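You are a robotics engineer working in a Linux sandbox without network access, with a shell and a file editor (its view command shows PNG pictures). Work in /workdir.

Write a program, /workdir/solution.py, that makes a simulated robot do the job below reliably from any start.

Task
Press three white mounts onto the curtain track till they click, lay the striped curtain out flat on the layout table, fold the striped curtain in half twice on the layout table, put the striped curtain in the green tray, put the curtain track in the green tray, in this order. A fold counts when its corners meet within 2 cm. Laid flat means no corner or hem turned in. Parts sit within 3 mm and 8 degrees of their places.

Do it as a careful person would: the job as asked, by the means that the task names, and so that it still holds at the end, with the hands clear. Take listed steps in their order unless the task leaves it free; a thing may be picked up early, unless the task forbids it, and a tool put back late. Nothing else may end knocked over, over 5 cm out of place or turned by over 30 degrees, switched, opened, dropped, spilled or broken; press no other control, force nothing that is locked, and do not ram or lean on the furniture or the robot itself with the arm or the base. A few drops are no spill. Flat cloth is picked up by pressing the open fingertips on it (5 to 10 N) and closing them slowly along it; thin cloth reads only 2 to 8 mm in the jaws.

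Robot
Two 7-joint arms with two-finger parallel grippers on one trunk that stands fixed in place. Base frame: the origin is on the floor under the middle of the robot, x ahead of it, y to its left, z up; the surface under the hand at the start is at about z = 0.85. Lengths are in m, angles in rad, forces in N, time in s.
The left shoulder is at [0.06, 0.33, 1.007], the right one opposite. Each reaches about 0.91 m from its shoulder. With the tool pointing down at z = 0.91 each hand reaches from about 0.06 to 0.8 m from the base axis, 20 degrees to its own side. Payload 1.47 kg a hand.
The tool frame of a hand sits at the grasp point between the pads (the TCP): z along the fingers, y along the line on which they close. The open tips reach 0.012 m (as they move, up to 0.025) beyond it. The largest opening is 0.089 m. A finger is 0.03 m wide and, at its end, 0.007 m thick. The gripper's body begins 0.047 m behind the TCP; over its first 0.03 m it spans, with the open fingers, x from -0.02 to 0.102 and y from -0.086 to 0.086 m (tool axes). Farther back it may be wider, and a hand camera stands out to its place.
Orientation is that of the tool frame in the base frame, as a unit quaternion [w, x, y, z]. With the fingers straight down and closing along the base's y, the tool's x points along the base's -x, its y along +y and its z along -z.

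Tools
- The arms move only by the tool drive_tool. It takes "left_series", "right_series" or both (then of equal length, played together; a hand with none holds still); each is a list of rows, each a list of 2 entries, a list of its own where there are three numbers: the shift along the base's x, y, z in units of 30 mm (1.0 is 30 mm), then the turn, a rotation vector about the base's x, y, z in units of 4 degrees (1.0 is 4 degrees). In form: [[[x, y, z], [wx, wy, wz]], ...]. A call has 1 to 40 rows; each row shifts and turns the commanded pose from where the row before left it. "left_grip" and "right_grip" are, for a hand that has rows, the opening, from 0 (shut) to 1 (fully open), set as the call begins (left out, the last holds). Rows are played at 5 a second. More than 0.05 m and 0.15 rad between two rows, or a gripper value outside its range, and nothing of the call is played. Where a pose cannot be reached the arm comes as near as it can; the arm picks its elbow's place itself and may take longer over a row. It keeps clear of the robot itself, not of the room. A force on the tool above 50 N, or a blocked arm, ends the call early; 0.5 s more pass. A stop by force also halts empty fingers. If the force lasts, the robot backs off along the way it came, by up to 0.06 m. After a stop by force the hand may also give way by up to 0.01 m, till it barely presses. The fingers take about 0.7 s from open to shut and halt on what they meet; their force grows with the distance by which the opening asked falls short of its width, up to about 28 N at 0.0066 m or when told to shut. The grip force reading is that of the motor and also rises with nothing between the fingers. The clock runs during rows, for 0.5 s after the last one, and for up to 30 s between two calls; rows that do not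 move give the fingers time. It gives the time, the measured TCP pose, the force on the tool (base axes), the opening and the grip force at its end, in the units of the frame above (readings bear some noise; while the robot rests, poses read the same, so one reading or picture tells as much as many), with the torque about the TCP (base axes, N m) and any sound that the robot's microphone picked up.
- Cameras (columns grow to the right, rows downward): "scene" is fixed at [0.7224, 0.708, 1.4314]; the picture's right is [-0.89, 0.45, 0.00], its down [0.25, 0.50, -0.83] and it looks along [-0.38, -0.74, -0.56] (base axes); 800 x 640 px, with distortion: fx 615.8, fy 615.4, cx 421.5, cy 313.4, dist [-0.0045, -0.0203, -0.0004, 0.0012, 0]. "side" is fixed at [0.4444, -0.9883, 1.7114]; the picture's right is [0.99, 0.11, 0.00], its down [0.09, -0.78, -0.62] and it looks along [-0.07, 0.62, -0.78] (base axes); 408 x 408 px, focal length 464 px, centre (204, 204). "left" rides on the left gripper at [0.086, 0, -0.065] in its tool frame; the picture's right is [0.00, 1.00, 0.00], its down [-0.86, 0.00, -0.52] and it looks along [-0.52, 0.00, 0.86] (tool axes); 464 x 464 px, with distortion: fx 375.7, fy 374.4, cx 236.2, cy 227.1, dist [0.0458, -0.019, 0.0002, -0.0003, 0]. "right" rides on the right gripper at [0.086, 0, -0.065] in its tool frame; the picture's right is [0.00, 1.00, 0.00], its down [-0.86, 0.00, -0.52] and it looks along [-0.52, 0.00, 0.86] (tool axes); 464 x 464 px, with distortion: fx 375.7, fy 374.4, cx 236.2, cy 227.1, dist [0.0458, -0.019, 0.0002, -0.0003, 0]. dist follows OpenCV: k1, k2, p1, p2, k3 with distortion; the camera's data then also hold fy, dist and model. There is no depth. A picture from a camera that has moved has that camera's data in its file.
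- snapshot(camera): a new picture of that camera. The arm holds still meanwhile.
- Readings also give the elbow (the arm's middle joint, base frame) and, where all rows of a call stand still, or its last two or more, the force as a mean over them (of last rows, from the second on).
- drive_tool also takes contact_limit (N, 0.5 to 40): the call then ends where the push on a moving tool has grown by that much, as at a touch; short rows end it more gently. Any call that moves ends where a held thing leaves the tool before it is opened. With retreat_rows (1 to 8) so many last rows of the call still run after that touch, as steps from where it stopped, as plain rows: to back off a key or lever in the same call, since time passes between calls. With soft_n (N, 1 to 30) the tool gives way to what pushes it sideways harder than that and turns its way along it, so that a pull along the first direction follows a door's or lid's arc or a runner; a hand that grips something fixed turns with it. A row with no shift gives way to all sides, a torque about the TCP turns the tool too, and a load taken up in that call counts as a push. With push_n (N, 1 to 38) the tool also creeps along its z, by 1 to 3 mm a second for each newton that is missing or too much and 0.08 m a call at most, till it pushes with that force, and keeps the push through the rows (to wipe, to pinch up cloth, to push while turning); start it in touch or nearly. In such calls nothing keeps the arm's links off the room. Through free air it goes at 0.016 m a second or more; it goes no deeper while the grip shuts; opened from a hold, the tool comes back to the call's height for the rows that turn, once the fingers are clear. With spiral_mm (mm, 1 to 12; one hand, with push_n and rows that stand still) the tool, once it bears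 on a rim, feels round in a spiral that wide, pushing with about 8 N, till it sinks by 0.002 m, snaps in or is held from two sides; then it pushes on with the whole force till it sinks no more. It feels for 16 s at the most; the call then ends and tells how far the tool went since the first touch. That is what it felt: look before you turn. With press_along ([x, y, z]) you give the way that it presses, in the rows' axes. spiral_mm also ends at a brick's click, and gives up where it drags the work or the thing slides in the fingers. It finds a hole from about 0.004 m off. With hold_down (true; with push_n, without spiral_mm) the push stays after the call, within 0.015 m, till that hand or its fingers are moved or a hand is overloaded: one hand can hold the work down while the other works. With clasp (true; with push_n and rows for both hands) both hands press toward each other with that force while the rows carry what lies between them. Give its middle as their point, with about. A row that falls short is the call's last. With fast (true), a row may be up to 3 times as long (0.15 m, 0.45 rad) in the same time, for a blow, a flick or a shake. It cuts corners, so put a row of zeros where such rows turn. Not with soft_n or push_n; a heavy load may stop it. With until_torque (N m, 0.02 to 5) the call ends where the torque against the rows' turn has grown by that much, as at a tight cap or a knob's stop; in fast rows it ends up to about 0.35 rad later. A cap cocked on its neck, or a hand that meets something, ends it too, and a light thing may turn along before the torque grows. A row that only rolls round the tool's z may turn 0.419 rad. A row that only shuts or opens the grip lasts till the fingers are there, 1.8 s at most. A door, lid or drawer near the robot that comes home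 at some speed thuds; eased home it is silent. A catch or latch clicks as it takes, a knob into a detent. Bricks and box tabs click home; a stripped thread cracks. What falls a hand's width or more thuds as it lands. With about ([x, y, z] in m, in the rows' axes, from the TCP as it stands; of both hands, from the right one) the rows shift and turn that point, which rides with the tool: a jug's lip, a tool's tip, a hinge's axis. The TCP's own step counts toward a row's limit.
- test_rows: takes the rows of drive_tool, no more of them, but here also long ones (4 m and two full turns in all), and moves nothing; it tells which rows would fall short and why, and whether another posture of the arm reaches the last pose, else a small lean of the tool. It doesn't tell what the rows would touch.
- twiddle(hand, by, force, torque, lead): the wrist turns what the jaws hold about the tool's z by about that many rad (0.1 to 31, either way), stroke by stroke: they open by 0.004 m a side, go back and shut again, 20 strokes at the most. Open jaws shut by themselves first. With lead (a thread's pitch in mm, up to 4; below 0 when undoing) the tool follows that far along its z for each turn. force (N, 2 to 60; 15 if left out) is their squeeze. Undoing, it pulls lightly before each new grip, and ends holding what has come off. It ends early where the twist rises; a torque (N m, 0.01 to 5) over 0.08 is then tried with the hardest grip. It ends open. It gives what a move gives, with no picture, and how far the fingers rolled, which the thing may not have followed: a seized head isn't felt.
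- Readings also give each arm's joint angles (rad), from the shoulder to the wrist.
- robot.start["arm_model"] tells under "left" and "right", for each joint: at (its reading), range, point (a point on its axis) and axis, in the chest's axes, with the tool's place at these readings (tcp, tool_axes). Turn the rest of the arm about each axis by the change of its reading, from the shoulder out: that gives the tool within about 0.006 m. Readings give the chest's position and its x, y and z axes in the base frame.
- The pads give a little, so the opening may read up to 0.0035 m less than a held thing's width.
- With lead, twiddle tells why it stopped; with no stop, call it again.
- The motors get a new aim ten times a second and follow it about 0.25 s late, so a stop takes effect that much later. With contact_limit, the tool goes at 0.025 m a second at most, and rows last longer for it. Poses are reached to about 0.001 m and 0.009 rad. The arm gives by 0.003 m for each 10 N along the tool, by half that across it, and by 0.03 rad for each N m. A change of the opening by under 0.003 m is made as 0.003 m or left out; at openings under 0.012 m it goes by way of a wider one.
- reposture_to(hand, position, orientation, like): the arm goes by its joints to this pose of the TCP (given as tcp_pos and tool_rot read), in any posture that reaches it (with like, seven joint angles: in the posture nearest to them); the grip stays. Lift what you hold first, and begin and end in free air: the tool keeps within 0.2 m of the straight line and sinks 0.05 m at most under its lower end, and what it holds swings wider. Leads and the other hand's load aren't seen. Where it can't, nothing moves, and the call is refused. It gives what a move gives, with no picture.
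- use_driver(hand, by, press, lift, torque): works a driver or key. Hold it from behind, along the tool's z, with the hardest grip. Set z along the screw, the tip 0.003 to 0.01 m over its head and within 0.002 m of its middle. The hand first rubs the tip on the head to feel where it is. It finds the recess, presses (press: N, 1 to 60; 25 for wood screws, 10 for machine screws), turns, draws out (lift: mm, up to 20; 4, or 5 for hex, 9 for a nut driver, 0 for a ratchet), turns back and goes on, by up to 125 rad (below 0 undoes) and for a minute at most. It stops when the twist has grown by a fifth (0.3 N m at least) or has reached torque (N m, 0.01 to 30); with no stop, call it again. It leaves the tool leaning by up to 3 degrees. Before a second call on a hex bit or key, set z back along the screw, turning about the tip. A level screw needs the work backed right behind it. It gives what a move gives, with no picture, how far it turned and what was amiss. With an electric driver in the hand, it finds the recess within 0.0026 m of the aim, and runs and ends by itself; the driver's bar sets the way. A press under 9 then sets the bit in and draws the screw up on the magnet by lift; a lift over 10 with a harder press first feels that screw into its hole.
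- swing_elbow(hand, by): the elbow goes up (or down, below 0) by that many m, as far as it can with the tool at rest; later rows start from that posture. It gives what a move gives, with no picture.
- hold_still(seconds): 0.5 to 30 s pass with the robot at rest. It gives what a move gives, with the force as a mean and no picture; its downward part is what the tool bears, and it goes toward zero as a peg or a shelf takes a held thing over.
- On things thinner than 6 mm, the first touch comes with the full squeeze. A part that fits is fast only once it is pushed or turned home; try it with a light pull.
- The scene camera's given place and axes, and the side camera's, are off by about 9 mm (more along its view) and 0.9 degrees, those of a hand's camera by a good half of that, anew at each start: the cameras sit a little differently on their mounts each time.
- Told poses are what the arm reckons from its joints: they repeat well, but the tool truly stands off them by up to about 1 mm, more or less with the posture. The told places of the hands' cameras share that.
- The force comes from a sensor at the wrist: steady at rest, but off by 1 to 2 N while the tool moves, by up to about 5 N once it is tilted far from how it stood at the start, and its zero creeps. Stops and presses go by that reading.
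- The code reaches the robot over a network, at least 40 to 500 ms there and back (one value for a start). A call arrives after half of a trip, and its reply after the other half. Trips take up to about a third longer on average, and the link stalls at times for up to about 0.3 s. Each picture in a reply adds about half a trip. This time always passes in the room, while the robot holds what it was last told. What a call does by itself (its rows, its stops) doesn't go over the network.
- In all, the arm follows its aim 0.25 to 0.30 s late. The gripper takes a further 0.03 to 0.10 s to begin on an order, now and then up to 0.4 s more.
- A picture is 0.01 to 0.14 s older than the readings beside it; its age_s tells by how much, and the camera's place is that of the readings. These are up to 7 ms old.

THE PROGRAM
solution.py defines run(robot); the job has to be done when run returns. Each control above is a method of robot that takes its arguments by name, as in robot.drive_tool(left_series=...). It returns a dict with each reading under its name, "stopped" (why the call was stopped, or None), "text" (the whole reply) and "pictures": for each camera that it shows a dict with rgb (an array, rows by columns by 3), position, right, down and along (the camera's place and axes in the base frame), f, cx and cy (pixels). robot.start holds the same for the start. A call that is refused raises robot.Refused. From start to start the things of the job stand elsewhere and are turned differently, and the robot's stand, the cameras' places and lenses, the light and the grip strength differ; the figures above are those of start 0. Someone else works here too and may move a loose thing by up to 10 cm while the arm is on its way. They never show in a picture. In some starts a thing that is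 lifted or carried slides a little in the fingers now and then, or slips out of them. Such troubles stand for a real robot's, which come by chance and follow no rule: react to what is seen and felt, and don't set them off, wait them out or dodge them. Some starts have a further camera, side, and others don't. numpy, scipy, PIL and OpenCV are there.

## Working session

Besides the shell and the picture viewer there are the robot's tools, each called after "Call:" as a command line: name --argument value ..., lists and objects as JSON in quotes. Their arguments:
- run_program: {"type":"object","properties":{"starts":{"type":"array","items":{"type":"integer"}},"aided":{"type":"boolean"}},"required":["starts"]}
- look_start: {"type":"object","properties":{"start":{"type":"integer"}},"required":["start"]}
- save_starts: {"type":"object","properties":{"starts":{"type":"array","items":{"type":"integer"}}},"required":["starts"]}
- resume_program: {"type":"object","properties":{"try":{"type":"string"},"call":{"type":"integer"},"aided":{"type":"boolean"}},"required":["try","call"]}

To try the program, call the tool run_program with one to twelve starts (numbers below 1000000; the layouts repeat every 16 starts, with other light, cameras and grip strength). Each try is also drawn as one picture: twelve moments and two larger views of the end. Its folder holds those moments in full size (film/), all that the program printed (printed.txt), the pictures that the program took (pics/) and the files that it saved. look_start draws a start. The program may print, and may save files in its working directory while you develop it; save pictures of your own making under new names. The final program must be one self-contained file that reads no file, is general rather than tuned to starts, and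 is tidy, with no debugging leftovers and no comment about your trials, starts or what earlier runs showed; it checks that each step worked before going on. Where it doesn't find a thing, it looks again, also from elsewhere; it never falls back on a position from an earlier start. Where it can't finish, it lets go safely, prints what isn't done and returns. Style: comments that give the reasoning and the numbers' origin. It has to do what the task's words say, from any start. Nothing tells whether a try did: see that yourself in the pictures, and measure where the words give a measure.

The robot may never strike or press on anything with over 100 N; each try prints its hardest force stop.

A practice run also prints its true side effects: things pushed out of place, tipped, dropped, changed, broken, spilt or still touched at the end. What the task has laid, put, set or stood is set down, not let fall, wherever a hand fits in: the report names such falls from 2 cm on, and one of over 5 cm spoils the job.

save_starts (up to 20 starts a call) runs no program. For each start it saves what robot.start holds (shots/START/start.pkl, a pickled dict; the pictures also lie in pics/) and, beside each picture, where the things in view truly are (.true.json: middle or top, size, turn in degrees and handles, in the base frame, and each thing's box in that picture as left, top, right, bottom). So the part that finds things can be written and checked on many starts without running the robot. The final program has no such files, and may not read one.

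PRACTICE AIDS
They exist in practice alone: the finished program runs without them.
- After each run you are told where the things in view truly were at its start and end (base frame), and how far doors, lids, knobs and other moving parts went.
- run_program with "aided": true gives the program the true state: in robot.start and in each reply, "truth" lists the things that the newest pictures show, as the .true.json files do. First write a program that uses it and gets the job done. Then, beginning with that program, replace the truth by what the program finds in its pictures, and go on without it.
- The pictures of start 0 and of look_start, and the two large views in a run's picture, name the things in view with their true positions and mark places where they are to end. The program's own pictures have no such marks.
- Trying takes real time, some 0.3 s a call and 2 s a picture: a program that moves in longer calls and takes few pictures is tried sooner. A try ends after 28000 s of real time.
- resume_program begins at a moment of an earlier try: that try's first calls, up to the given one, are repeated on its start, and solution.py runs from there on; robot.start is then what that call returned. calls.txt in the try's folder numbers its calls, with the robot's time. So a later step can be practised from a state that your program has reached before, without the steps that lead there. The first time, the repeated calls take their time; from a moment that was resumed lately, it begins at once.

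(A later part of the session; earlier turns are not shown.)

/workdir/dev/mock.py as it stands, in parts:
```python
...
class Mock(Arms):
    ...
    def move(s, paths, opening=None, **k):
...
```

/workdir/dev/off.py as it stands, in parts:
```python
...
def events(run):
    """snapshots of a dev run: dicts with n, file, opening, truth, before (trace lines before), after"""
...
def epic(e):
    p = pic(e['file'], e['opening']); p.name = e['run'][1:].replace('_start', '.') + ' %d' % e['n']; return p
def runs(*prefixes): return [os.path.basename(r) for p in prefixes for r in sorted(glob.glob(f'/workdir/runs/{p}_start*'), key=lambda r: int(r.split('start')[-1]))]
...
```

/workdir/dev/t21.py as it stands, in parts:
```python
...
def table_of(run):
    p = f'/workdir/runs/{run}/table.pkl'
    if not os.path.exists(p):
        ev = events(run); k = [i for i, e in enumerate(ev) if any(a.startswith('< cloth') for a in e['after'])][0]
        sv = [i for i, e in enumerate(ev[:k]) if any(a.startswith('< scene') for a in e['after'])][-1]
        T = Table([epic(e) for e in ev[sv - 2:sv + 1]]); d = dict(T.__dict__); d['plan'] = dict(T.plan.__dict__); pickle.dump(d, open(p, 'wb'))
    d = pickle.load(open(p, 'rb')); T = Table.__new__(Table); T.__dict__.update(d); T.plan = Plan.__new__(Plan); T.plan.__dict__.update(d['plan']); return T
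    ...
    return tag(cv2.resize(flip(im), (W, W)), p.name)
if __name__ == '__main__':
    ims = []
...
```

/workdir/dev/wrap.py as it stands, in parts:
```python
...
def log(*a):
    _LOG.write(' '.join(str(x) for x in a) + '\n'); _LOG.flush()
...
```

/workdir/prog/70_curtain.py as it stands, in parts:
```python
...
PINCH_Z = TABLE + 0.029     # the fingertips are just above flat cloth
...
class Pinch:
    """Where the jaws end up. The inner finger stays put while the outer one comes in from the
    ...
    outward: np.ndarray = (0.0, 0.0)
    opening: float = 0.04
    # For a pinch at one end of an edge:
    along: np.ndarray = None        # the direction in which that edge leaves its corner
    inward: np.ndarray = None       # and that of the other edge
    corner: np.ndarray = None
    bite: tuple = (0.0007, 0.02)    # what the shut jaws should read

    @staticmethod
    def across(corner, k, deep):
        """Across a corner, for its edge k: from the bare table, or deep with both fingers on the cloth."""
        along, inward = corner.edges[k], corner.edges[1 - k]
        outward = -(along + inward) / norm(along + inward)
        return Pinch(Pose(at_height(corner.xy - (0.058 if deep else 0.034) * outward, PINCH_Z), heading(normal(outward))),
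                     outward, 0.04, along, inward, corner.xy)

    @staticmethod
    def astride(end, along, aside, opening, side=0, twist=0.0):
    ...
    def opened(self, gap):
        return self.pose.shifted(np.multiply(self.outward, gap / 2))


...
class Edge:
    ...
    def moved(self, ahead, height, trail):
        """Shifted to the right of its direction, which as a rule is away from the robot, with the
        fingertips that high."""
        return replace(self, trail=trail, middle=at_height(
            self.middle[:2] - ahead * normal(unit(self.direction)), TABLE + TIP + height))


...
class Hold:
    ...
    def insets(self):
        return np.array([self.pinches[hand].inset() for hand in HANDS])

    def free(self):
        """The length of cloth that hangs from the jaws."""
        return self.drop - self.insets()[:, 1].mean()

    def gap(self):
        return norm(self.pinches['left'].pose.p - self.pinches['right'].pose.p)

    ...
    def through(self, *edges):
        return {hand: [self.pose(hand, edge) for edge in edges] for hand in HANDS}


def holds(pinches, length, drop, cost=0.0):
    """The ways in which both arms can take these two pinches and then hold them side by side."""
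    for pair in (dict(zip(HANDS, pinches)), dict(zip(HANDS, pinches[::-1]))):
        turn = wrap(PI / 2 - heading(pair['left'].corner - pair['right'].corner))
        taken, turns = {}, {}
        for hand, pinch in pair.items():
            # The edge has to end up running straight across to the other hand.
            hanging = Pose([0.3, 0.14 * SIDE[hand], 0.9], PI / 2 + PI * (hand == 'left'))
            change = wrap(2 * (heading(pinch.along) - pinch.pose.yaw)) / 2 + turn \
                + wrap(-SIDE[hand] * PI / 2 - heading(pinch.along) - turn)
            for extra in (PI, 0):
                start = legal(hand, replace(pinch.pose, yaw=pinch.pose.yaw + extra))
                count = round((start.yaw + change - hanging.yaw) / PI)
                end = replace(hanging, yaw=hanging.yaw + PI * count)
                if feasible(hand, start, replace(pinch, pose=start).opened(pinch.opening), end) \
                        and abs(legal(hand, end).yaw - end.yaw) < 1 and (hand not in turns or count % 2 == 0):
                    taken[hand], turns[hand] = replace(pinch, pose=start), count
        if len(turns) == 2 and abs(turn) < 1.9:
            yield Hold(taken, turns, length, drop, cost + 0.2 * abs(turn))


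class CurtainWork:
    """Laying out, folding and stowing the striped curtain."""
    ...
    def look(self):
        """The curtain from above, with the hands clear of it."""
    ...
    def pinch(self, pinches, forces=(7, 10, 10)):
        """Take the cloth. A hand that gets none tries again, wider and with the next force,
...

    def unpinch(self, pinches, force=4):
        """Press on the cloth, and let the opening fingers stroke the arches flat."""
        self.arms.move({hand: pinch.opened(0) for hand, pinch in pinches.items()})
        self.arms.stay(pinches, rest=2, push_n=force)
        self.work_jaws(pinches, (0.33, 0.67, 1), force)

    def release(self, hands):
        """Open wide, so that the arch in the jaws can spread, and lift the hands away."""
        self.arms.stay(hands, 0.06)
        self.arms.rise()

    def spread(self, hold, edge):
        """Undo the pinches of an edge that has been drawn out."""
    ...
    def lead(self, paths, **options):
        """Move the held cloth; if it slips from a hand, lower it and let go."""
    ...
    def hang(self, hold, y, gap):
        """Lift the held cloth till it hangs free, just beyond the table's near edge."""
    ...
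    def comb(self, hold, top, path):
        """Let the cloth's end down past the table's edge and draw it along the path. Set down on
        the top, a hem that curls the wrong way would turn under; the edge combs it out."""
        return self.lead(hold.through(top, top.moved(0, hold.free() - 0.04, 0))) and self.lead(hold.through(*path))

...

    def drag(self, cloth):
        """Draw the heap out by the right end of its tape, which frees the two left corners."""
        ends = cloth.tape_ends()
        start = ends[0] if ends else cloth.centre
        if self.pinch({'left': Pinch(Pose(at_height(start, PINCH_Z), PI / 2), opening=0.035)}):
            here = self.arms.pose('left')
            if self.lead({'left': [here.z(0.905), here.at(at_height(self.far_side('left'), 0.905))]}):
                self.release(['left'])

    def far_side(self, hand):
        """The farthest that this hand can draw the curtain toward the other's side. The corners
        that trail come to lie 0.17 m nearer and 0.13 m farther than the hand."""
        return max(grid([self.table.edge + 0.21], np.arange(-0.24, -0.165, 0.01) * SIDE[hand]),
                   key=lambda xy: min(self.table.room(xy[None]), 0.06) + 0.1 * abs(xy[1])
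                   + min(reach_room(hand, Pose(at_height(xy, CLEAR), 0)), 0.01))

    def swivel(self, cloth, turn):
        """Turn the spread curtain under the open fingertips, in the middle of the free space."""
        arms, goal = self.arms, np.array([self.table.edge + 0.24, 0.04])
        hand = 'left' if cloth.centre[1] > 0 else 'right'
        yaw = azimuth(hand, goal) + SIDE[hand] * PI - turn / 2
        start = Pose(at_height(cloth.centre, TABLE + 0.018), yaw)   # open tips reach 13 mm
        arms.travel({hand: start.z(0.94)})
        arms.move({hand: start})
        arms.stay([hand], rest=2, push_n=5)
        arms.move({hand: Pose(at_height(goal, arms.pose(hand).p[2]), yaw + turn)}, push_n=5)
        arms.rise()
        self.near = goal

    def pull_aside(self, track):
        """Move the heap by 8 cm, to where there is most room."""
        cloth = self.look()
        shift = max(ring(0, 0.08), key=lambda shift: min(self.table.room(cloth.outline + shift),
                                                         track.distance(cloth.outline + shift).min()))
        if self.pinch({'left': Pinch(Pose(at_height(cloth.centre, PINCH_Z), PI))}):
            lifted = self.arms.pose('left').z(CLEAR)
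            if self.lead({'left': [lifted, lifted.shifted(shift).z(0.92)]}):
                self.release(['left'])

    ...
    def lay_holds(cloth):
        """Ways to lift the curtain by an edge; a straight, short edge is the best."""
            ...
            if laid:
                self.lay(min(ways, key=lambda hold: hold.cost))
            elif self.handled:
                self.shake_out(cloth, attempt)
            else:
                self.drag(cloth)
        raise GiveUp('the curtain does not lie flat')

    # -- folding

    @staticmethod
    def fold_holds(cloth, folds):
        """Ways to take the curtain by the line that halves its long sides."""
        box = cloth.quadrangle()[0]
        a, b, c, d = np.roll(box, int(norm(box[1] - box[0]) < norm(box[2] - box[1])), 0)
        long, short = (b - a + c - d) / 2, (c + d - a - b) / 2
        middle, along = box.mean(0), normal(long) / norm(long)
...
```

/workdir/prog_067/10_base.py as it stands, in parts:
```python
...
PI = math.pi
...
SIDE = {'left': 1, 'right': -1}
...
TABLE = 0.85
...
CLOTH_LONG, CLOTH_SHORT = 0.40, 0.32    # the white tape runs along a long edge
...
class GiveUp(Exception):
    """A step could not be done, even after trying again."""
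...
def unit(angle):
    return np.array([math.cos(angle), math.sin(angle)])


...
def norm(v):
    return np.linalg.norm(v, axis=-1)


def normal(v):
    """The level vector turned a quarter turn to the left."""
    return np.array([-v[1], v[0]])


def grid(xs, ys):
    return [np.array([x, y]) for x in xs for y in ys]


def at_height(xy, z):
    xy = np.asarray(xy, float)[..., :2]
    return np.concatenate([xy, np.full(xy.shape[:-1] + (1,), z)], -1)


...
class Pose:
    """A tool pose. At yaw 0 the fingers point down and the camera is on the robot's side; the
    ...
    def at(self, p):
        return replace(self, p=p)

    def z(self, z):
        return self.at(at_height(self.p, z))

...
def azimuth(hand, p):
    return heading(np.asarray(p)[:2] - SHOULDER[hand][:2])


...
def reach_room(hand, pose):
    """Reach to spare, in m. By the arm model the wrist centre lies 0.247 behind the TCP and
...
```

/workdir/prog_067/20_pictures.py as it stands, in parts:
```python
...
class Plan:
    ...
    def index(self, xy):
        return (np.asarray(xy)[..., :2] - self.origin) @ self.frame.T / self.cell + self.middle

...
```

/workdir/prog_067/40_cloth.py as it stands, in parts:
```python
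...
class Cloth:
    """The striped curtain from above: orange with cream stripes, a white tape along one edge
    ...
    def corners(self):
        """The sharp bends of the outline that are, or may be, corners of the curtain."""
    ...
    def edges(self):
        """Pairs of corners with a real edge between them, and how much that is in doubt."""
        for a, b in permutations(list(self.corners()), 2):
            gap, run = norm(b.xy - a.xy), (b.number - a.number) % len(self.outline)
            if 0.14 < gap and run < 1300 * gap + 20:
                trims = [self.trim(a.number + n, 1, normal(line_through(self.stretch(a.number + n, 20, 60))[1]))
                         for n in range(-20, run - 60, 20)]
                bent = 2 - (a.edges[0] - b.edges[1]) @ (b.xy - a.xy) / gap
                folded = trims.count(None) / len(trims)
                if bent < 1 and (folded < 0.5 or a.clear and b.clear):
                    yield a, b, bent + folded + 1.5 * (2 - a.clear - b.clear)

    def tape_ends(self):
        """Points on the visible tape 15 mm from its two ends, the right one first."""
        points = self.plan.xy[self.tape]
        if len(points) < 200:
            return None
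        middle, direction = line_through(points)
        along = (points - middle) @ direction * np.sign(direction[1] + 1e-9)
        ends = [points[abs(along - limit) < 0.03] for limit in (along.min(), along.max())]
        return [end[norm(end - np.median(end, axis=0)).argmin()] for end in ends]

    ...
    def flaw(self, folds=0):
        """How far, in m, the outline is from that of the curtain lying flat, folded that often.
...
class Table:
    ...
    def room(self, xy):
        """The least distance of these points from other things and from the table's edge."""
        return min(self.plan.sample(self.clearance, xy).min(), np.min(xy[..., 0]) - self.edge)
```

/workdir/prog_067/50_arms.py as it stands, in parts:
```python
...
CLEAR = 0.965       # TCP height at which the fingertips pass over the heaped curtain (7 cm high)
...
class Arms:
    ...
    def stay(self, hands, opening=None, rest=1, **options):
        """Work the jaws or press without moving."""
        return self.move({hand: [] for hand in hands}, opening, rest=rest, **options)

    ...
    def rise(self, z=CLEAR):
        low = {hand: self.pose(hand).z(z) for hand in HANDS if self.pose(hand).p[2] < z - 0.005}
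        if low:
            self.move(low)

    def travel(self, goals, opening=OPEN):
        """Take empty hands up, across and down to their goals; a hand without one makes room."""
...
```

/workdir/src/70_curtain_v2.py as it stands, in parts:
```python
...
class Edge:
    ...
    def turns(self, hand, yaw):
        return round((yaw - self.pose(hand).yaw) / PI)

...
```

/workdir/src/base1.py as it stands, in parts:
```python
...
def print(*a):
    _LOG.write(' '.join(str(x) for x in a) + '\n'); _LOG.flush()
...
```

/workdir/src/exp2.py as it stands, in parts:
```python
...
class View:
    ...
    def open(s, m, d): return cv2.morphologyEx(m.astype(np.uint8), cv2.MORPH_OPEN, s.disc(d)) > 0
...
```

View /workdir/view/m.png

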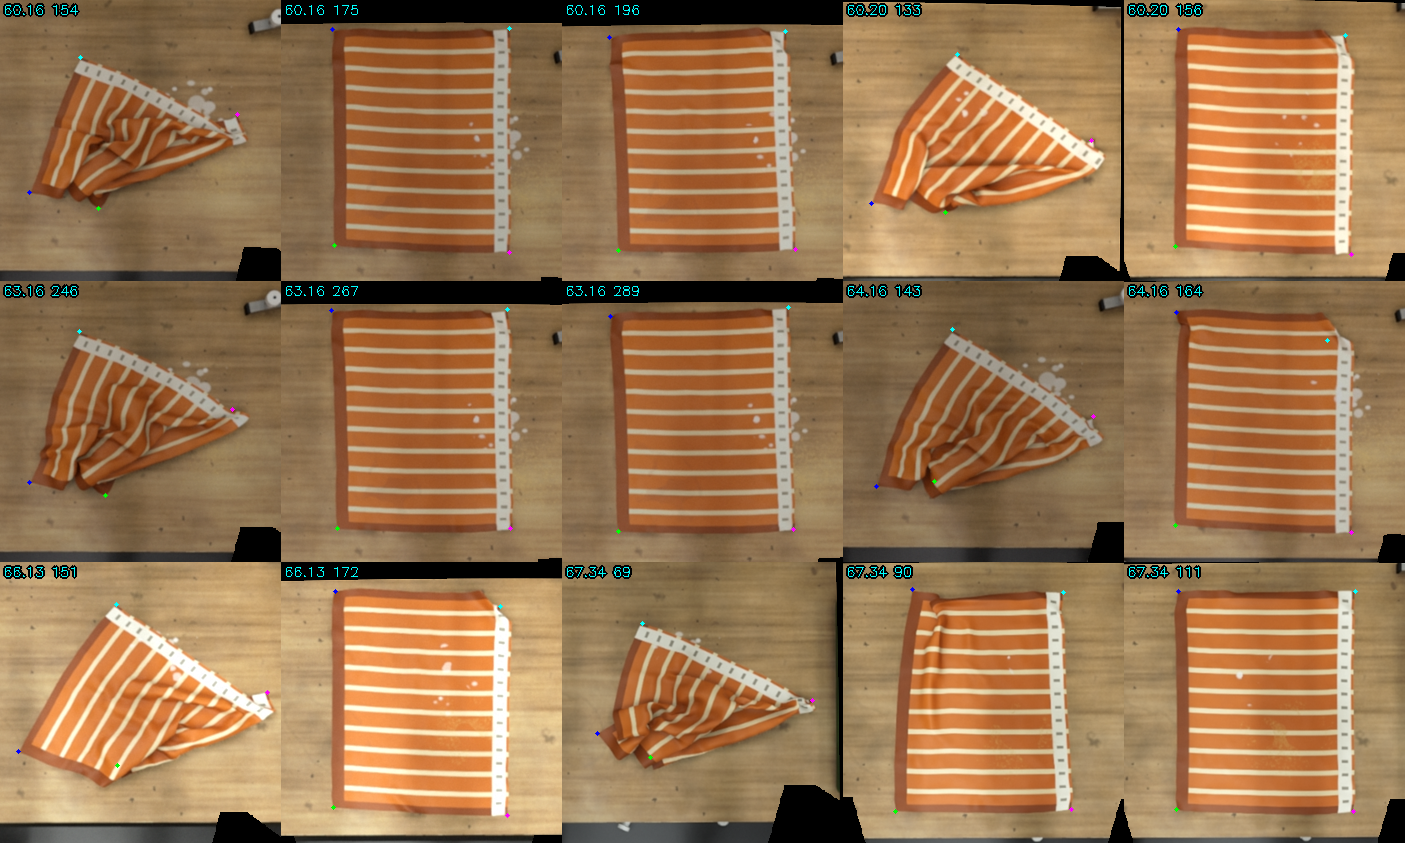

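```bash
cd /workdir/dev; cat > g3.py <<'EOF'
# the held corners relative to the hands during a lay
import sys, re, ast, glob, numpy as np
np.set_printoptions(legacy='1.25')
I = lambda v: str(np.round(v).astype(int).tolist()).replace(' ', '')
hand = sys.argv[1]
for run in sys.argv[2:]:
  for f in sorted(glob.glob(f'/workdir/runs/{run}_start*/log.txt')):
    on = False
    for l in open(f):
        if l.startswith('> lay') and not l.startswith('> lay_flat'): on = True; rec = []; sp = None; first = None
        if not on: continue
        if l.startswith('> spread'): sp = len(rec)
        if l.startswith('['): cur = {h: (np.array(ast.literal_eval(p)) * 1000, ast.literal_eval(F)[2], float(w) * 1000) for h, p, F, w in re.findall(r'\| ([lr]) (\[[^\]]*\]) F(\[[^\]]*\]) w([\d.]+)', l)}; line = l
        if l.startswith('   T curtain') and hand in cur: rec.append((cur[hand], np.array(ast.literal_eval(l[l.index('[['):l.index(']]') + 2])) * 1000, line))
        if l.startswith('< cloth'):
            on = False
            if sp is None or sp < 4: continue
            k = np.linalg.norm(rec[sp - 2][1] - rec[sp - 2][0][0], axis=1).argmin(); p0 = rec[sp - 1][0][0] * (1, 1, 0) + (0, 0, 850)
            shut = [r for r in rec if "grip': 0.0" in r[2]]; pre = [r for r in rec if 'push_n' in r[2]][0]
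            print(f.split('/')[-2].replace('_start', '.')[1:], 'flaw', l.split()[3], 'k', k, 'in %d' % np.linalg.norm((pre[1][k] - shut[-1][0][0])[:2]), 'w%.1f' % rec[sp - 2][0][2], 'hang', I(rec[sp - 2][1][k] - rec[sp - 2][0][0]), 'end', *[I(r[1][k] - p0) + 'F%.0f' % r[0][1] for r in rec[sp - 1:sp + 5]])
EOF
python3 g3.py r 060 063 064 066 067
```

```text
60.13 flaw 0.011 k 3 in 58 w2.0 hang [8,-1,-41] end [6,-8,1]F0 [12,-12,1]F0 [13,-12,1]F1 [26,-26,1]F1 [41,-38,1]F2 [39,-38,2]F0
60.14 flaw 0.009 k 3 in 61 w2.4 hang [9,0,-42] end [9,-9,1]F-0 [12,-14,1]F-0 [12,-14,1]F2 [25,-28,1]F2 [42,-42,1]F1 [41,-40,4]F-0
60.16 flaw 0.047 k 3 in 59 w1.9 hang [8,3,-42] end [11,-7,1]F-0 [14,-13,1]F-1 [14,-13,1]F1 [28,-26,1]F2 [44,-41,1]F1 [44,-40,3]F-0
60.16 flaw 0.047 k 3 in 57 w1.9 hang [10,1,-39] end [9,-7,1]F-0 [13,-13,1]F-0 [13,-13,1]F1 [27,-26,1]F2 [40,-41,1]F0 [40,-39,2]F-1
60.16 flaw 0.046 k 3 in 58 w1.9 hang [10,3,-40] end [11,-7,1]F0 [15,-13,1]F-0 [16,-13,1]F0 [28,-27,1]F-0 [33,-32,0]F1 [39,-34,1]F-0
60.17 flaw 0.009 k 3 in 56 w2.0 hang [9,2,-40] end [9,-7,1]F-0 [11,-11,1]F-0 [11,-11,1]F2 [25,-25,1]F2 [40,-38,1]F0 [37,-35,5]F0
60.18 flaw 0.010 k 3 in 56 w2.2 hang [10,2,-38] end [9,-7,1]F0 [12,-10,1]F0 [12,-10,1]F1 [26,-23,1]F2 [41,-38,1]F1 [40,-35,2]F0
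60.20 flaw 0.017 k 3 in 56 w1.9 hang [8,3,-41] end [11,-6,1]F-0 [14,-9,1]F1 [15,-9,1]F2 [27,-22,1]F1 [30,-24,1]F1 [30,-24,1]F0
60.20 flaw 0.007 k 3 in 56 w1.9 hang [10,-1,-40] end [10,-9,1]F-0 [13,-12,1]F0 [14,-12,1]F1 [28,-24,1]F3 [44,-36,1]F1 [44,-38,4]F0
60.22 flaw 0.011 k 3 in 59 w2.5 hang [8,4,-44] end [12,-8,1]F0 [15,-9,1]F0 [15,-9,1]F2 [28,-21,1]F3 [44,-36,1]F4 [46,-40,2]F0
60.24 flaw 0.008 k 3 in 58 w1.9 hang [7,4,-43] end [12,-5,1]F-0 [17,-10,1]F0 [17,-10,1]F2 [32,-23,1]F2 [47,-37,1]F2 [51,-43,2]F-0
60.26 flaw 0.009 k 3 in 60 w2.1 hang [23,1,-28] end [13,-14,1]F0 [17,-17,1]F0 [17,-18,1]F2 [31,-30,1]F3 [46,-44,1]F0 [44,-42,1]F0
60.7 flaw 0.007 k 3 in 57 w2.4 hang [17,4,-28] end [12,-5,1]F0 [17,-9,1]F0 [17,-9,1]F3 [30,-22,1]F5 [45,-36,1]F3 [46,-38,1]F0
63.13 flaw 0.016 k 3 in 57 w2.4 hang [10,-1,-39] end [8,-8,1]F0 [13,-12,1]F0 [13,-12,1]F0 [23,-27,1]F0 [23,-27,1]F1 [23,-27,1]F0
63.14 flaw 0.007 k 3 in 58 w2.0 hang [12,1,-40] end [10,-9,1]F0 [15,-11,1]F-0 [16,-11,1]F3 [31,-22,1]F3 [45,-37,1]F3 [47,-43,1]F-0
63.16 flaw 0.018 k 3 in 60 w1.9 hang [12,2,-44] end [14,-9,1]F-1 [18,-12,1]F-0 [18,-12,1]F1 [31,-24,1]F2 [47,-38,1]F0 [47,-38,2]F-0
63.16 flaw 0.021 k 3 in 58 w1.9 hang [8,5,-42] end [14,-5,1]F-0 [16,-8,1]F-0 [16,-8,1]F1 [30,-21,1]F0 [44,-34,1]F0 [49,-40,1]F-1
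63.17 flaw 0.009 k 3 in 53 w2.3 hang [10,2,-38] end [10,-6,1]F-0 [13,-10,1]F-0 [12,-11,1]F0 [26,-24,1]F0 [41,-38,1]F2 [40,-37,5]F-0
63.18 flaw 0.010 k 3 in 55 w1.9 hang [8,1,-39] end [7,-6,1]F-0 [9,-11,1]F0 [10,-11,1]F0 [24,-25,1]F2 [39,-38,1]F2 [37,-37,1]F0
63.20 flaw 0.012 k 3 in 56 w1.9 hang [9,2,-40] end [8,-7,1]F-0 [11,-13,1]F0 [11,-14,1]F3 [26,-27,1]F2 [40,-40,1]F3 [45,-46,2]F-0
63.22 flaw 0.010 k 3 in 58 w2.1 hang [7,1,-43] end [9,-7,1]F-0 [14,-10,1]F0 [14,-10,1]F3 [29,-24,1]F3 [44,-38,1]F3 [45,-39,2]F0
63.24 flaw 0.009 k 3 in 57 w2.2 hang [10,1,-41] end [10,-8,1]F0 [12,-12,1]F0 [13,-12,1]F1 [26,-25,1]F0 [41,-39,1]F2 [44,-40,4]F-0
63.25 flaw 0.009 k 3 in 36 w3.7 hang [2,16,-20] end [12,10,21]F-0 [12,10,13]F0 [12,10,10]F1 [16,10,12]F1 [20,-12,26]F-0 [20,-12,27]F-0
63.7 flaw 0.009 k 3 in 58 w2.0 hang [8,1,-43] end [8,-8,1]F0 [14,-13,1]F1 [14,-13,1]F3 [30,-25,1]F3 [45,-40,1]F1 [45,-39,3]F-1
64.13 flaw 0.012 k 3 in 55 w2.0 hang [10,-1,-39] end [6,-8,1]F0 [12,-12,1]F0 [12,-12,1]F1 [25,-25,1]F0 [29,-30,0]F1 [29,-30,1]F0
64.14 flaw 0.009 k 3 in 58 w2.4 hang [18,2,-28] end [11,-8,1]F0 [15,-11,1]F0 [15,-11,1]F2 [29,-24,1]F3 [44,-39,1]F2 [46,-42,2]F0
64.16 flaw 0.040 k 3 in 59 w2.4 hang [8,4,-44] end [-5,6,1]F-0 [-10,6,1]F-1 [-10,6,1]F1 [-10,3,0]F1 [-11,4,0]F2 [-10,4,1]F-0
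64.16 flaw 0.045 k 3 in 37 w2.4 hang [25,24,-21] end [17,36,14]F-1 [17,42,8]F-1 [18,44,6]F2 [18,44,6]F2 [18,43,5]F2 [19,43,6]F-0
64.16 flaw 0.052 k 3 in 77 w2.9 hang [2,61,-76] end [35,76,9]F-1 [38,78,9]F-0 [39,79,9]F1 [37,75,11]F2 [32,65,6]F0 [38,69,9]F-0
64.17 flaw 0.009 k 3 in 53 w2.3 hang [9,0,-40] end [8,-6,1]F-0 [10,-11,1]F0 [10,-12,1]F1 [25,-22,1]F0 [32,-29,0]F2 [34,-34,4]F-0
64.18 flaw 0.008 k 3 in 55 w2.2 hang [8,1,-40] end [7,-7,1]F-0 [9,-9,1]F0 [10,-10,1]F1 [24,-23,1]F3 [39,-38,1]F2 [37,-35,2]F0
64.20 flaw 0.010 k 3 in 55 w2.3 hang [18,0,-28] end [10,-8,1]F0 [12,-13,1]F0 [12,-13,1]F2 [25,-25,1]F2 [41,-39,1]F2 [42,-39,3]F0
64.22 flaw 0.008 k 3 in 58 w2.5 hang [7,4,-44] end [12,-7,1]F0 [15,-9,1]F0 [15,-9,1]F2 [29,-21,1]F3 [44,-36,1]F1 [51,-45,2]F0
64.24 flaw 0.010 k 3 in 58 w1.9 hang [9,1,-42] end [12,-8,1]F-0 [15,-12,1]F0 [15,-13,1]F1 [29,-26,1]F1 [40,-37,1]F1 [40,-37,3]F-0
64.25 flaw 0.010 k 3 in 56 w2.3 hang [9,5,-38] end [11,-4,1]F0 [16,-9,1]F0 [17,-9,1]F0 [30,-21,1]F2 [46,-34,1]F1 [44,-31,1]F-0
64.26 flaw 0.008 k 3 in 60 w2.1 hang [17,-2,-43] end [14,-16,1]F-0 [16,-18,1]F0 [17,-18,1]F2 [31,-29,1]F2 [46,-44,1]F0 [43,-44,1]F-0
64.3 flaw 0.016 k 3 in 58 w2.1 hang [16,1,-32] end [8,-7,1]F-1 [13,-12,1]F0 [13,-13,1]F3 [26,-26,1]F2 [42,-40,1]F1 [42,-38,3]F-0
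64.7 flaw 0.009 k 3 in 57 w2.0 hang [10,0,-42] end [10,-10,1]F0 [12,-12,1]F1 [14,-12,1]F3 [26,-24,1]F3 [42,-40,1]F3 [46,-40,2]F0
66.13 flaw 0.038 k 3 in 57 w2.0 hang [10,-1,-40] end [8,-9,1]F1 [12,-12,1]F1 [10,-13,1]F1 [12,-17,1]F2 [12,-17,1]F0 [12,-18,1]F0
66.14 flaw 0.010 k 3 in 59 w2.0 hang [8,1,-43] end [10,-9,1]F-0 [14,-12,1]F0 [14,-12,1]F3 [30,-23,1]F3 [46,-38,1]F2 [46,-39,2]F0
66.17 flaw 0.009 k 3 in 53 w2.0 hang [8,0,-39] end [6,-7,1]F-0 [11,-10,1]F0 [12,-11,1]F1 [25,-24,1]F2 [37,-35,0]F2 [35,-34,4]F-0
66.18 flaw 0.010 k 3 in 57 w2.2 hang [10,1,-39] end [8,-6,1]F1 [11,-11,1]F-0 [11,-11,1]F3 [26,-22,1]F4 [40,-38,1]F3 [42,-40,3]F-0
66.20 flaw 0.010 k 3 in 57 w1.9 hang [8,2,-42] end [11,-7,1]F0 [16,-11,1]F0 [16,-11,1]F3 [31,-26,1]F2 [45,-39,1]F2 [43,-39,2]F0
66.22 flaw 0.011 k 3 in 58 w2.5 hang [16,6,-28] end [11,-7,1]F0 [14,-10,1]F0 [14,-10,1]F2 [29,-23,1]F3 [44,-36,1]F0 [46,-31,1]F0
66.24 flaw 0.009 k 3 in 58 w1.9 hang [8,3,-41] end [12,-6,1]F0 [15,-11,1]F0 [16,-11,1]F3 [31,-25,1]F2 [47,-37,1]F1 [46,-37,2]F-0
66.25 flaw 0.009 k 3 in 56 w2.1 hang [8,5,-38] end [10,-3,1]F-0 [16,-7,1]F0 [16,-8,1]F1 [31,-21,1]F1 [45,-34,1]F1 [45,-33,1]F0
66.26 flaw 0.008 k 3 in 59 w2.1 hang [16,2,-35] end [10,-10,1]F0 [14,-14,1]F0 [15,-15,1]F1 [27,-29,1]F2 [41,-42,1]F0 [43,-43,3]F0
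66.7 flaw 0.010 k 3 in 57 w2.0 hang [15,2,-36] end [9,-6,1]F0 [14,-10,1]F1 [14,-10,1]F2 [30,-25,1]F3 [44,-38,1]F1 [43,-35,2]F0
67.32 flaw 0.017 k 3 in 58 w2.3 hang [16,4,-28] end [8,-9,1]F0 [12,-13,1]F0 [12,-13,1]F2 [25,-25,1]F3 [41,-40,1]F3 [45,-42,3]F0
67.33 flaw 0.009 k 3 in 59 w2.1 hang [15,2,-42] end [15,-11,1]F-0 [18,-13,1]F0 [18,-14,1]F3 [30,-28,1]F1 [39,-37,1]F1 [37,-37,2]F0
67.34 flaw 0.037 k 3 in 57 w2.0 hang [9,-2,-41] end [8,-10,1]F1 [12,-15,1]F0 [12,-15,1]F2 [25,-31,1]F2 [39,-37,0]F1 [41,-34,1]F0
67.34 flaw 0.009 k 3 in 58 w2.0 hang [10,-1,-41] end [9,-11,1]F0 [12,-15,1]F-0 [13,-15,1]F1 [26,-27,1]F0 [40,-44,1]F3 [40,-44,3]F0
67.35 flaw 0.026 k 3 in 55 w2.1 hang [10,0,-39] end [7,-8,1]F0 [11,-12,1]F0 [12,-12,1]F1 [25,-24,1]F3 [40,-38,1]F2 [40,-38,2]F0
67.36 flaw 0.015 k 3 in 60 w2.1 hang [6,5,-45] end [15,-4,1]F0 [19,-7,1]F-0 [19,-7,1]F0 [35,-20,1]F0 [40,-26,0]F0 [41,-27,2]F0
67.37 flaw 0.050 k 3 in 65 w2.0 hang [21,17,-78] end [-44,32,1]F-0 [-45,33,1]F1 [-45,34,1]F1 [-45,34,1]F1 [-44,34,1]F1 [-44,34,1]F0
67.37 flaw 0.045 k 0 in 60 w2.0 hang [10,8,-38] end [13,-2,1]F0 [14,-5,1]F0 [14,-4,1]F3 [26,-7,0]F0 [42,-24,0]F2 [45,-29,1]F0
67.38 flaw 0.011 k 3 in 57 w2.5 hang [17,4,-33] end [12,-6,1]F-0 [17,-10,1]F0 [18,-11,1]F2 [31,-23,1]F2 [48,-38,1]F1 [45,-36,2]F0
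67.40 flaw 0.009 k 3 in 58 w2.5 hang [9,4,-43] end [11,-7,1]F0 [14,-10,1]F0 [15,-10,1]F3 [29,-22,1]F3 [44,-37,1]F1 [46,-33,2]F0
67.41 flaw 0.009 k 3 in 57 w2.1 hang [20,-5,-55] end [16,-30,1]F1 [21,-31,1]F0 [21,-31,1]F4 [35,-41,1]F5 [53,-54,1]F3 [57,-59,1]F0
67.42 flaw 0.008 k 3 in 60 w2.0 hang [18,-2,-42] end [14,-16,1]F0 [17,-20,1]F0 [31,-32,1]F2 [44,-43,1]F1 [47,-42,1]F0
67.43 flaw 0.014 k 3 in 59 w2.4 hang [8,3,-42] end [11,-6,1]F-0 [15,-10,1]F-0 [16,-10,1]F2 [32,-25,1]F1 [39,-32,0]F0 [39,-31,2]F0
```

```bash
cd /workdir/dev; cat > t44.py <<'EOF'
from mock import *
def res_cloth(run, name, src):
    p = pic(f'/workdir/runs/{run}/pics/{name}.png'); T = table_of(src); return Cloth([p], (0.5, 0), T), T
if __name__ == '__main__':
  for n in ('124_left', '134_left', '159_left'):
    c, T = res_cloth('068_start35', n, '067_start35')
    print(n, c.spread())
    for a, b, d in c.edges(): print('  edge', a.xy.round(2), b.xy.round(2), round(d, 2))
    for h in CurtainWork.lay_holds(c): print('  hold', h.pinches['right'].corner.round(2), h.pinches['left'].corner.round(2), round(h.cost, 2), h.turns)
EOF
python3 t44.py
```

```text
124_left 1.0404453125
  edge [ 0.29 -0.15] [ 0.7  -0.16] 0.0
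  edge [0.31 0.18] [ 0.29 -0.15] 0.07
134_left 0.5611484375
  edge [ 0.37 -0.08] [ 0.62 -0.13] 0.11
  edge [ 0.62 -0.13] [0.62 0.14] 0.05
  edge [0.62 0.14] [0.34 0.16] 1.76
  edge [0.34 0.16] [ 0.37 -0.08] 1.79
  edge [0.34 0.16] [ 0.62 -0.13] 2.28
  hold [ 0.62 -0.13] [0.62 0.14] 1.05 {'left': 0, 'right': -1}
  hold [0.62 0.14] [0.34 0.16] 2.05 {'left': -1, 'right': -2}
159_left 1.0557109375
  edge [ 0.29 -0.19] [ 0.62 -0.2 ] 0.07
  edge [ 0.62 -0.2 ] [0.63 0.16] 1.59
  edge [ 0.62 -0.2 ] [0.61 0.19] 1.51
  edge [0.63 0.16] [0.29 0.21] 1.7
  edge [0.61 0.19] [0.29 0.21] 1.66
  edge [0.29 0.21] [ 0.29 -0.19] 0.0
  hold [ 0.62 -0.2 ] [0.63 0.16] 2.59 {'left': 0, 'right': -2}
  hold [ 0.62 -0.2 ] [0.61 0.19] 2.52 {'left': -1, 'right': -2}
```

```bash
cd /workdir; python3 - <<'PY'
p='prog/70_curtain.py'; s=open(p).read()
def rep(a, b, n=1):
    global s
    assert s.count(a) == n, (a, s.count(a)); s = s.replace(a, b)
def between(a, b, new):
    global s
    i = s.index(a); j = s.index(b, i); s = s[:i] + new + s[j:]
rep('''def holds(pinches, length, drop, cost=0.0):''', '''def collide(left, right):
    """Whether two upright hands would touch, each taken as discs round wrist, camera and links."""
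    discs = [[(pose.p[:2] + along * unit(pose.yaw) + aside * normal(unit(pose.yaw)), radius)
              for along, aside, radius in ((0, 0, 0.058), (-0.075, 0, 0.033), (0, 0.05, 0.03), (0, -0.05, 0.03))]
             for pose in (left, right)]
    return any(norm(a - b) < ra + rb for (a, ra), (b, rb) in product(*discs))


def holds(pinches, length, drop, cost=0.0):''')
rep('''        if len(turns) == 2 and abs(turn) < 1.9:''', '''        if len(turns) == 2 and abs(turn) < 1.9 and not collide(*(pinch.pose for pinch in taken.values())):''')
rep('def unpinch(self, pinches, force=4):', 'def unpinch(self, pinches, force=6.5):')
between('    def drag(self, cloth):', '    def pull_aside(', '''    def drag(self, cloth):
        """Draw the heap out by the right end of its tape, which frees the two left corners. The
        corners that trail come to lie 0.17 m nearer and 0.13 m farther than the hand."""
        spots = [xy for xy in cloth.tape_ends() + [cloth.centre] if self.table.room(xy[None]) > 0.02]
        goal = max(grid([self.table.edge + 0.21], np.arange(-0.24, -0.165, 0.01)),
                   key=lambda xy: min(self.table.room(xy[None]), 0.06) - 0.1 * xy[1]
                   + min(reach_room('left', Pose(at_height(xy, CLEAR), 0)), 0.01))
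        start = spots[0] if spots else max(cloth.outline, key=lambda xy: xy[0]) - (0.03, 0)
        if self.pinch({'left': Pinch(Pose(at_height(start, PINCH_Z), PI / 2), opening=0.035)}):
            here = self.arms.pose('left')
            if self.lead({'left': [here.z(0.905), here.at(at_height(goal, 0.905))]}):
                self.release(['left'])

    def swivel(self, cloth):
        """Give the curtain's middle half a turn under the open fingertips. Its corners follow by a
        quarter turn and stay flat, so the near edge comes to the left, where it can be taken."""
        arms, goal = self.arms, np.array([self.table.edge + 0.19, 0.04])
        hand = 'left' if cloth.centre[1] > 0 else 'right'
        yaw = azimuth(hand, goal) + SIDE[hand] * PI
        start = Pose(at_height(cloth.centre, TABLE + 0.018), yaw + PI / 2)     # open tips reach 13 mm
        arms.travel({hand: start.z(CLEAR)})
        arms.move({hand: start})
        arms.stay([hand], rest=2, push_n=5)
        arms.move({hand: Pose(at_height(goal, arms.pose(hand).p[2]), yaw - PI / 2)}, push_n=5)
        arms.rise()
        self.near = goal

''')
between('    @staticmethod\n    def lay_holds(cloth):', '    # -- folding', '''    def lay_holds(self, cloth):
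        """Ways to lift the curtain by an edge; a straight, short edge is the best."""
        for a, b, doubt in cloth.edges():
            short = a.taped != b.taped
            length, drop = (CLOTH_SHORT, CLOTH_LONG) if short else (CLOTH_LONG, CLOTH_SHORT)
            pinches = [Pinch.across(a, 0, short or not a.clear), Pinch.across(b, 1, not (short and b.clear))]
            if norm(b.xy - a.xy) < length + 0.025 \\
                    and self.table.room(np.array([pinch.opened(0.08).p[:2] for pinch in pinches])) > 0.01:
                for hold in holds(pinches, length, drop, doubt + (not short)):
                    if hold.pinches['right'].corner is a.xy:    # else the corners would be turned in
                        yield hold

    def lay(self, hold):
        """Draw the curtain over the table's edge and out, so that it trails flat behind."""
        arms, full = self.arms, hold.length - hold.insets()[:, 0].sum()
        top = self.pinch(hold.pinches) and self.hang(hold, 0, max(min(hold.gap(), full) - 0.012, 0.215))
        if not top:
            return False
        arms.move(hold.through(replace(top, gap=full + 0.02)), contact_limit=3)
        top.gap = (arms.pose('left').p - arms.pose('right').p)[1] - 0.004
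        end = top.moved(0.1 + hold.free(), 0.02, 1)     # the corners hang 19 mm out of the jaws
        if not self.comb(hold, top, [end.moved(-0.24, 0.07, 0.5), end]):
            return False
        self.spread(hold, end)
        return True

    def lay_flat(self):
        """The curtain lying flat, where it can be folded."""
        lays, dragged = 0, False        # lays in a row; whether the last step was a drag
        for attempt in range(14):
            cloth = self.look()
            if cloth.flaw() < 0.016 + 0.001 * attempt and self.fold_holds(cloth, 0):
                return cloth
            hold = min(self.lay_holds(cloth), key=lambda hold: hold.cost, default=None)
            # A corner that is turned in stays so if it is pinched, and only those that trail are
            # combed out. So if laying leaves a far corner in doubt, the near ones are taken next.
            if lays > 1 or lays and (hold is None or hold.cost > 0.8) or dragged and hold is None:
                self.swivel(cloth)
                lays, dragged = 0, False
            elif self.handled and hold:
                lays, dragged = lays + self.lay(hold), False
            else:
                self.drag(cloth)
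                dragged = self.handled
        raise GiveUp('it does not lie flat')

''')
open(p,'w').write(s)
p='prog/40_cloth.py'; s=open(p).read()
rep('''                if bent < 1 and (folded < 0.5 or a.clear and b.clear):
                    yield a, b, bent + folded + 1.5 * (2 - a.clear - b.clear)''', '''                if bent < 1:
                    yield a, b, bent + folded + (2 - a.clear - b.clear) * (1.5 if folded < 0.5 else 4)''')
rep('''        if len(points) < 200:
            return None''', '''        if len(points) < 200:
            return []''')
open(p,'w').write(s)
PY
cd dev; sed -i 's/CurtainWork.lay_holds(c)/CurtainWork(None, T).lay_holds(c)/' t44.py; python3 t44.py; cat t41.py | head -30; cat > t45.py <<'EOF'
# best lay hold after the drag, for all recent runs
from mock import *
for run in runs('064', '066', '067'):
    ev = events(run); k = [i for i, e in enumerate(ev) if e['stage'] == 'look' and '> lay' in e['after']]
    if not k: continue
    e = ev[k[0]]; T = table_of(run); c = Cloth([epic(e)], e['curtain'][:, :2].mean(0), T); W = CurtainWork(None, T)
    hs = sorted(W.lay_holds(c), key=lambda h: h.cost)
    print(run, [(round(h.cost, 2), [(int(norm(e['curtain'][:, :2] - p.corner).argmin()), int(1000 * norm(e['curtain'][:, :2] - p.corner).min())) for p in h.pinches.values()], list(h.turns.values()), round(h.gap(), 2)) for h in hs[:2]])
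EOF
python3 t45.py
```

```text
124_left 1.0404453125
  edge [ 0.29 -0.15] [ 0.7  -0.16] 0.0
  edge [0.31 0.18] [ 0.29 -0.15] 0.07
134_left 0.5611484375
  edge [ 0.37 -0.08] [ 0.62 -0.13] 0.11
  edge [ 0.62 -0.13] [0.62 0.14] 0.05
  edge [0.62 0.14] [0.34 0.16] 1.76
  edge [0.34 0.16] [ 0.37 -0.08] 1.79
  edge [0.34 0.16] [ 0.62 -0.13] 2.28
  hold [ 0.62 -0.13] [0.62 0.14] 1.05 {'left': 0, 'right': -1}
  hold [0.62 0.14] [0.34 0.16] 2.05 {'left': -1, 'right': -2}
159_left 1.0557109375
  edge [ 0.29 -0.19] [ 0.62 -0.2 ] 0.07
  edge [ 0.62 -0.2 ] [0.63 0.16] 1.59
  edge [ 0.62 -0.2 ] [0.61 0.19] 1.51
  edge [0.63 0.16] [0.29 0.21] 1.7
  edge [0.61 0.19] [0.29 0.21] 1.66
  edge [0.29 0.21] [ 0.29 -0.19] 0.0
  hold [ 0.62 -0.2 ] [0.63 0.16] 2.59 {'left': 0, 'right': -2}
  hold [ 0.62 -0.2 ] [0.61 0.19] 2.52 {'left': -1, 'right': -2}
from mock import *
for spec in sys.argv[1:]:
    W, c, e = cloth_at(spec); W.arms.call = lambda *a, **k: None; W.handled = True
    print(spec, e['curtain'][:, :2].round(3).tolist(), W.table.edge, [(k.xy.round(3).tolist(), k.clear, k.taped) for k in c.corners()])
    W.shake_out(c, 0)
064_start3 [(np.float64(1.82), [(0, 24), (3, 3)], [-1, -2], np.float64(0.2)), (np.float64(2.65), [(3, 3), (2, 46)], [0, -1], np.float64(0.25))]
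064_start7 [(np.float64(0.39), [(0, 3), (3, 0)], [-1, -2], np.float64(0.24)), (np.float64(2.63), [(3, 0), (2, 56)], [0, -1], np.float64(0.25))]
064_start13 [(np.float64(0.35), [(0, 2), (3, 2)], [-1, -2], np.float64(0.21)), (np.float64(2.88), [(3, 2), (2, 22)], [0, -1], np.float64(0.27))]
064_start14 [(np.float64(0.38), [(0, 1), (3, 2)], [-1, -2], np.float64(0.22)), (np.float64(2.62), [(3, 2), (2, 63)], [0, -1], np.float64(0.25))]
064_start16 [(np.float64(0.39), [(0, 1), (3, 1)], [-1, -2], np.float64(0.25)), (np.float64(2.78), [(3, 1), (2, 43)], [0, -1], np.float64(0.25))]
064_start17 [(np.float64(0.37), [(0, 5), (3, 3)], [-1, -2], np.float64(0.25)), (np.float64(2.67), [(0, 58), (3, 3)], [-1, -2], np.float64(0.23))]
064_start18 [(np.float64(0.6), [(0, 3), (3, 3)], [-1, -2], np.float64(0.17)), (np.float64(2.29), [(0, 59), (3, 3)], [-1, -2], np.float64(0.16))]
064_start20 [(np.float64(0.39), [(0, 3), (3, 2)], [-1, -2], np.float64(0.22)), (np.float64(2.67), [(0, 53), (3, 2)], [-1, -2], np.float64(0.19))]
064_start22 [(np.float64(0.39), [(0, 2), (3, 0)], [-1, -2], np.float64(0.23)), (np.float64(2.65), [(3, 0), (2, 64)], [0, -1], np.float64(0.26))]
064_start24 [(np.float64(0.45), [(0, 2), (3, 0)], [-1, -2], np.float64(0.21)), (np.float64(2.62), [(3, 0), (2, 53)], [0, -1], np.float64(0.25))]
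064_start25 [(np.float64(0.43), [(0, 6), (3, 4)], [-1, -2], np.float64(0.23)), (np.float64(2.61), [(3, 4), (2, 61)], [0, -1], np.float64(0.26))]
064_start26 [(np.float64(0.35), [(0, 1), (3, 2)], [-1, -2], np.float64(0.21)), (np.float64(2.61), [(3, 2), (2, 60)], [0, -1], np.float64(0.25))]
066_start7 [(np.float64(0.45), [(0, 3), (3, 0)], [-1, -2], np.float64(0.22)), (np.float64(2.63), [(3, 0), (2, 57)], [0, -1], np.float64(0.25))]
066_start13 [(np.float64(0.34), [(0, 2), (3, 1)], [-1, -2], np.float64(0.26)), (np.float64(2.8), [(3, 1), (2, 35)], [0, -1], np.float64(0.27))]
066_start14 [(np.float64(0.4), [(0, 2), (3, 1)], [-1, -2], np.float64(0.24)), (np.float64(2.63), [(3, 1), (2, 64)], [0, -1], np.float64(0.25))]
066_start17 [(np.float64(0.35), [(0, 4), (3, 2)], [-1, -2], np.float64(0.25)), (np.float64(2.64), [(3, 2), (2, 55)], [0, -1], np.float64(0.26))]
066_start18 [(np.float64(0.37), [(0, 3), (3, 3)], [-1, -2], np.float64(0.25)), (np.float64(2.83), [(3, 3), (2, 8)], [0, -1], np.float64(0.27))]
066_start20 [(np.float64(0.31), [(0, 3), (3, 2)], [-1, -2], np.float64(0.22)), (np.float64(2.67), [(0, 56), (3, 2)], [-1, -2], np.float64(0.19))]
066_start22 [(np.float64(0.37), [(0, 1), (3, 1)], [-1, -2], np.float64(0.19)), (np.float64(1.3), [(0, 55), (3, 1)], [-1, -2], np.float64(0.18))]
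066_start24 [(np.float64(0.37), [(0, 2), (3, 0)], [-1, -2], np.float64(0.25)), (np.float64(2.63), [(3, 0), (2, 56)], [0, -1], np.float64(0.25))]
066_start25 [(np.float64(0.4), [(0, 5), (3, 4)], [-1, -2], np.float64(0.23)), (np.float64(2.69), [(3, 4), (2, 57)], [0, -1], np.float64(0.25))]
066_start26 [(np.float64(0.32), [(0, 1), (3, 1)], [-1, -2], np.float64(0.2)), (np.float64(5.92), [(3, 1), (2, 51)], [0, -1], np.float64(0.25))]
067_start32 [(np.float64(0.31), [(0, 2), (3, 1)], [-1, -2], np.float64(0.23)), (np.float64(2.43), [(0, 48), (3, 1)], [-1, -2], np.float64(0.2))]
067_start33 [(np.float64(0.37), [(0, 2), (3, 3)], [-1, -2], np.float64(0.25)), (np.float64(2.63), [(3, 3), (2, 35)], [0, -1], np.float64(0.27))]
067_start34 [(np.float64(0.61), [(0, 2), (3, 2)], [-1, -2], np.float64(0.17)), (np.float64(2.31), [(0, 61), (3, 2)], [-1, -2], np.float64(0.15))]
067_start35 [(np.float64(1.8), [(0, 24), (3, 2)], [-1, -2], np.float64(0.19)), (np.float64(2.7), [(3, 2), (2, 44)], [0, -1], np.float64(0.26))]
067_start36 [(np.float64(0.4), [(0, 4), (3, 2)], [-1, -2], np.float64(0.23)), (np.float64(2.67), [(3, 2), (2, 60)], [0, -1], np.float64(0.25))]
067_start37 [(np.float64(1.78), [(0, 1), (3, 54)], [-1, -1], np.float64(0.27))]
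067_start38 [(np.float64(0.45), [(0, 3), (3, 0)], [-1, -2], np.float64(0.21)), (np.float64(2.62), [(3, 0), (2, 63)], [0, -1], np.float64(0.25))]
067_start39 [(np.float64(2.09), [(0, 1), (3, 52)], [-1, -2], np.float64(0.16)), (np.float64(10.08), [(3, 52), (2, 63)], [0, -1], np.float64(0.24))]
067_start40 [(np.float64(0.31), [(0, 2), (3, 0)], [-1, -2], np.float64(0.22)), (np.float64(2.59), [(0, 50), (3, 0)], [-1, -2], np.float64(0.2))]
067_start41 [(np.float64(0.33), [(0, 2), (3, 2)], [-1, -2], np.float64(0.17)), (np.float64(3.0), [(3, 2), (2, 50)], [0, -1], np.float64(0.23))]
067_start42 [(np.float64(0.33), [(0, 0), (3, 1)], [-1, -2], np.float64(0.2)), (np.float64(5.93), [(3, 1), (2, 55)], [0, -1], np.float64(0.25))]
067_start43 [(np.float64(0.38), [(0, 2), (3, 1)], [-1, -2], np.float64(0.22)), (np.float64(2.62), [(3, 1), (2, 67)], [0, -1], np.float64(0.25))]
```

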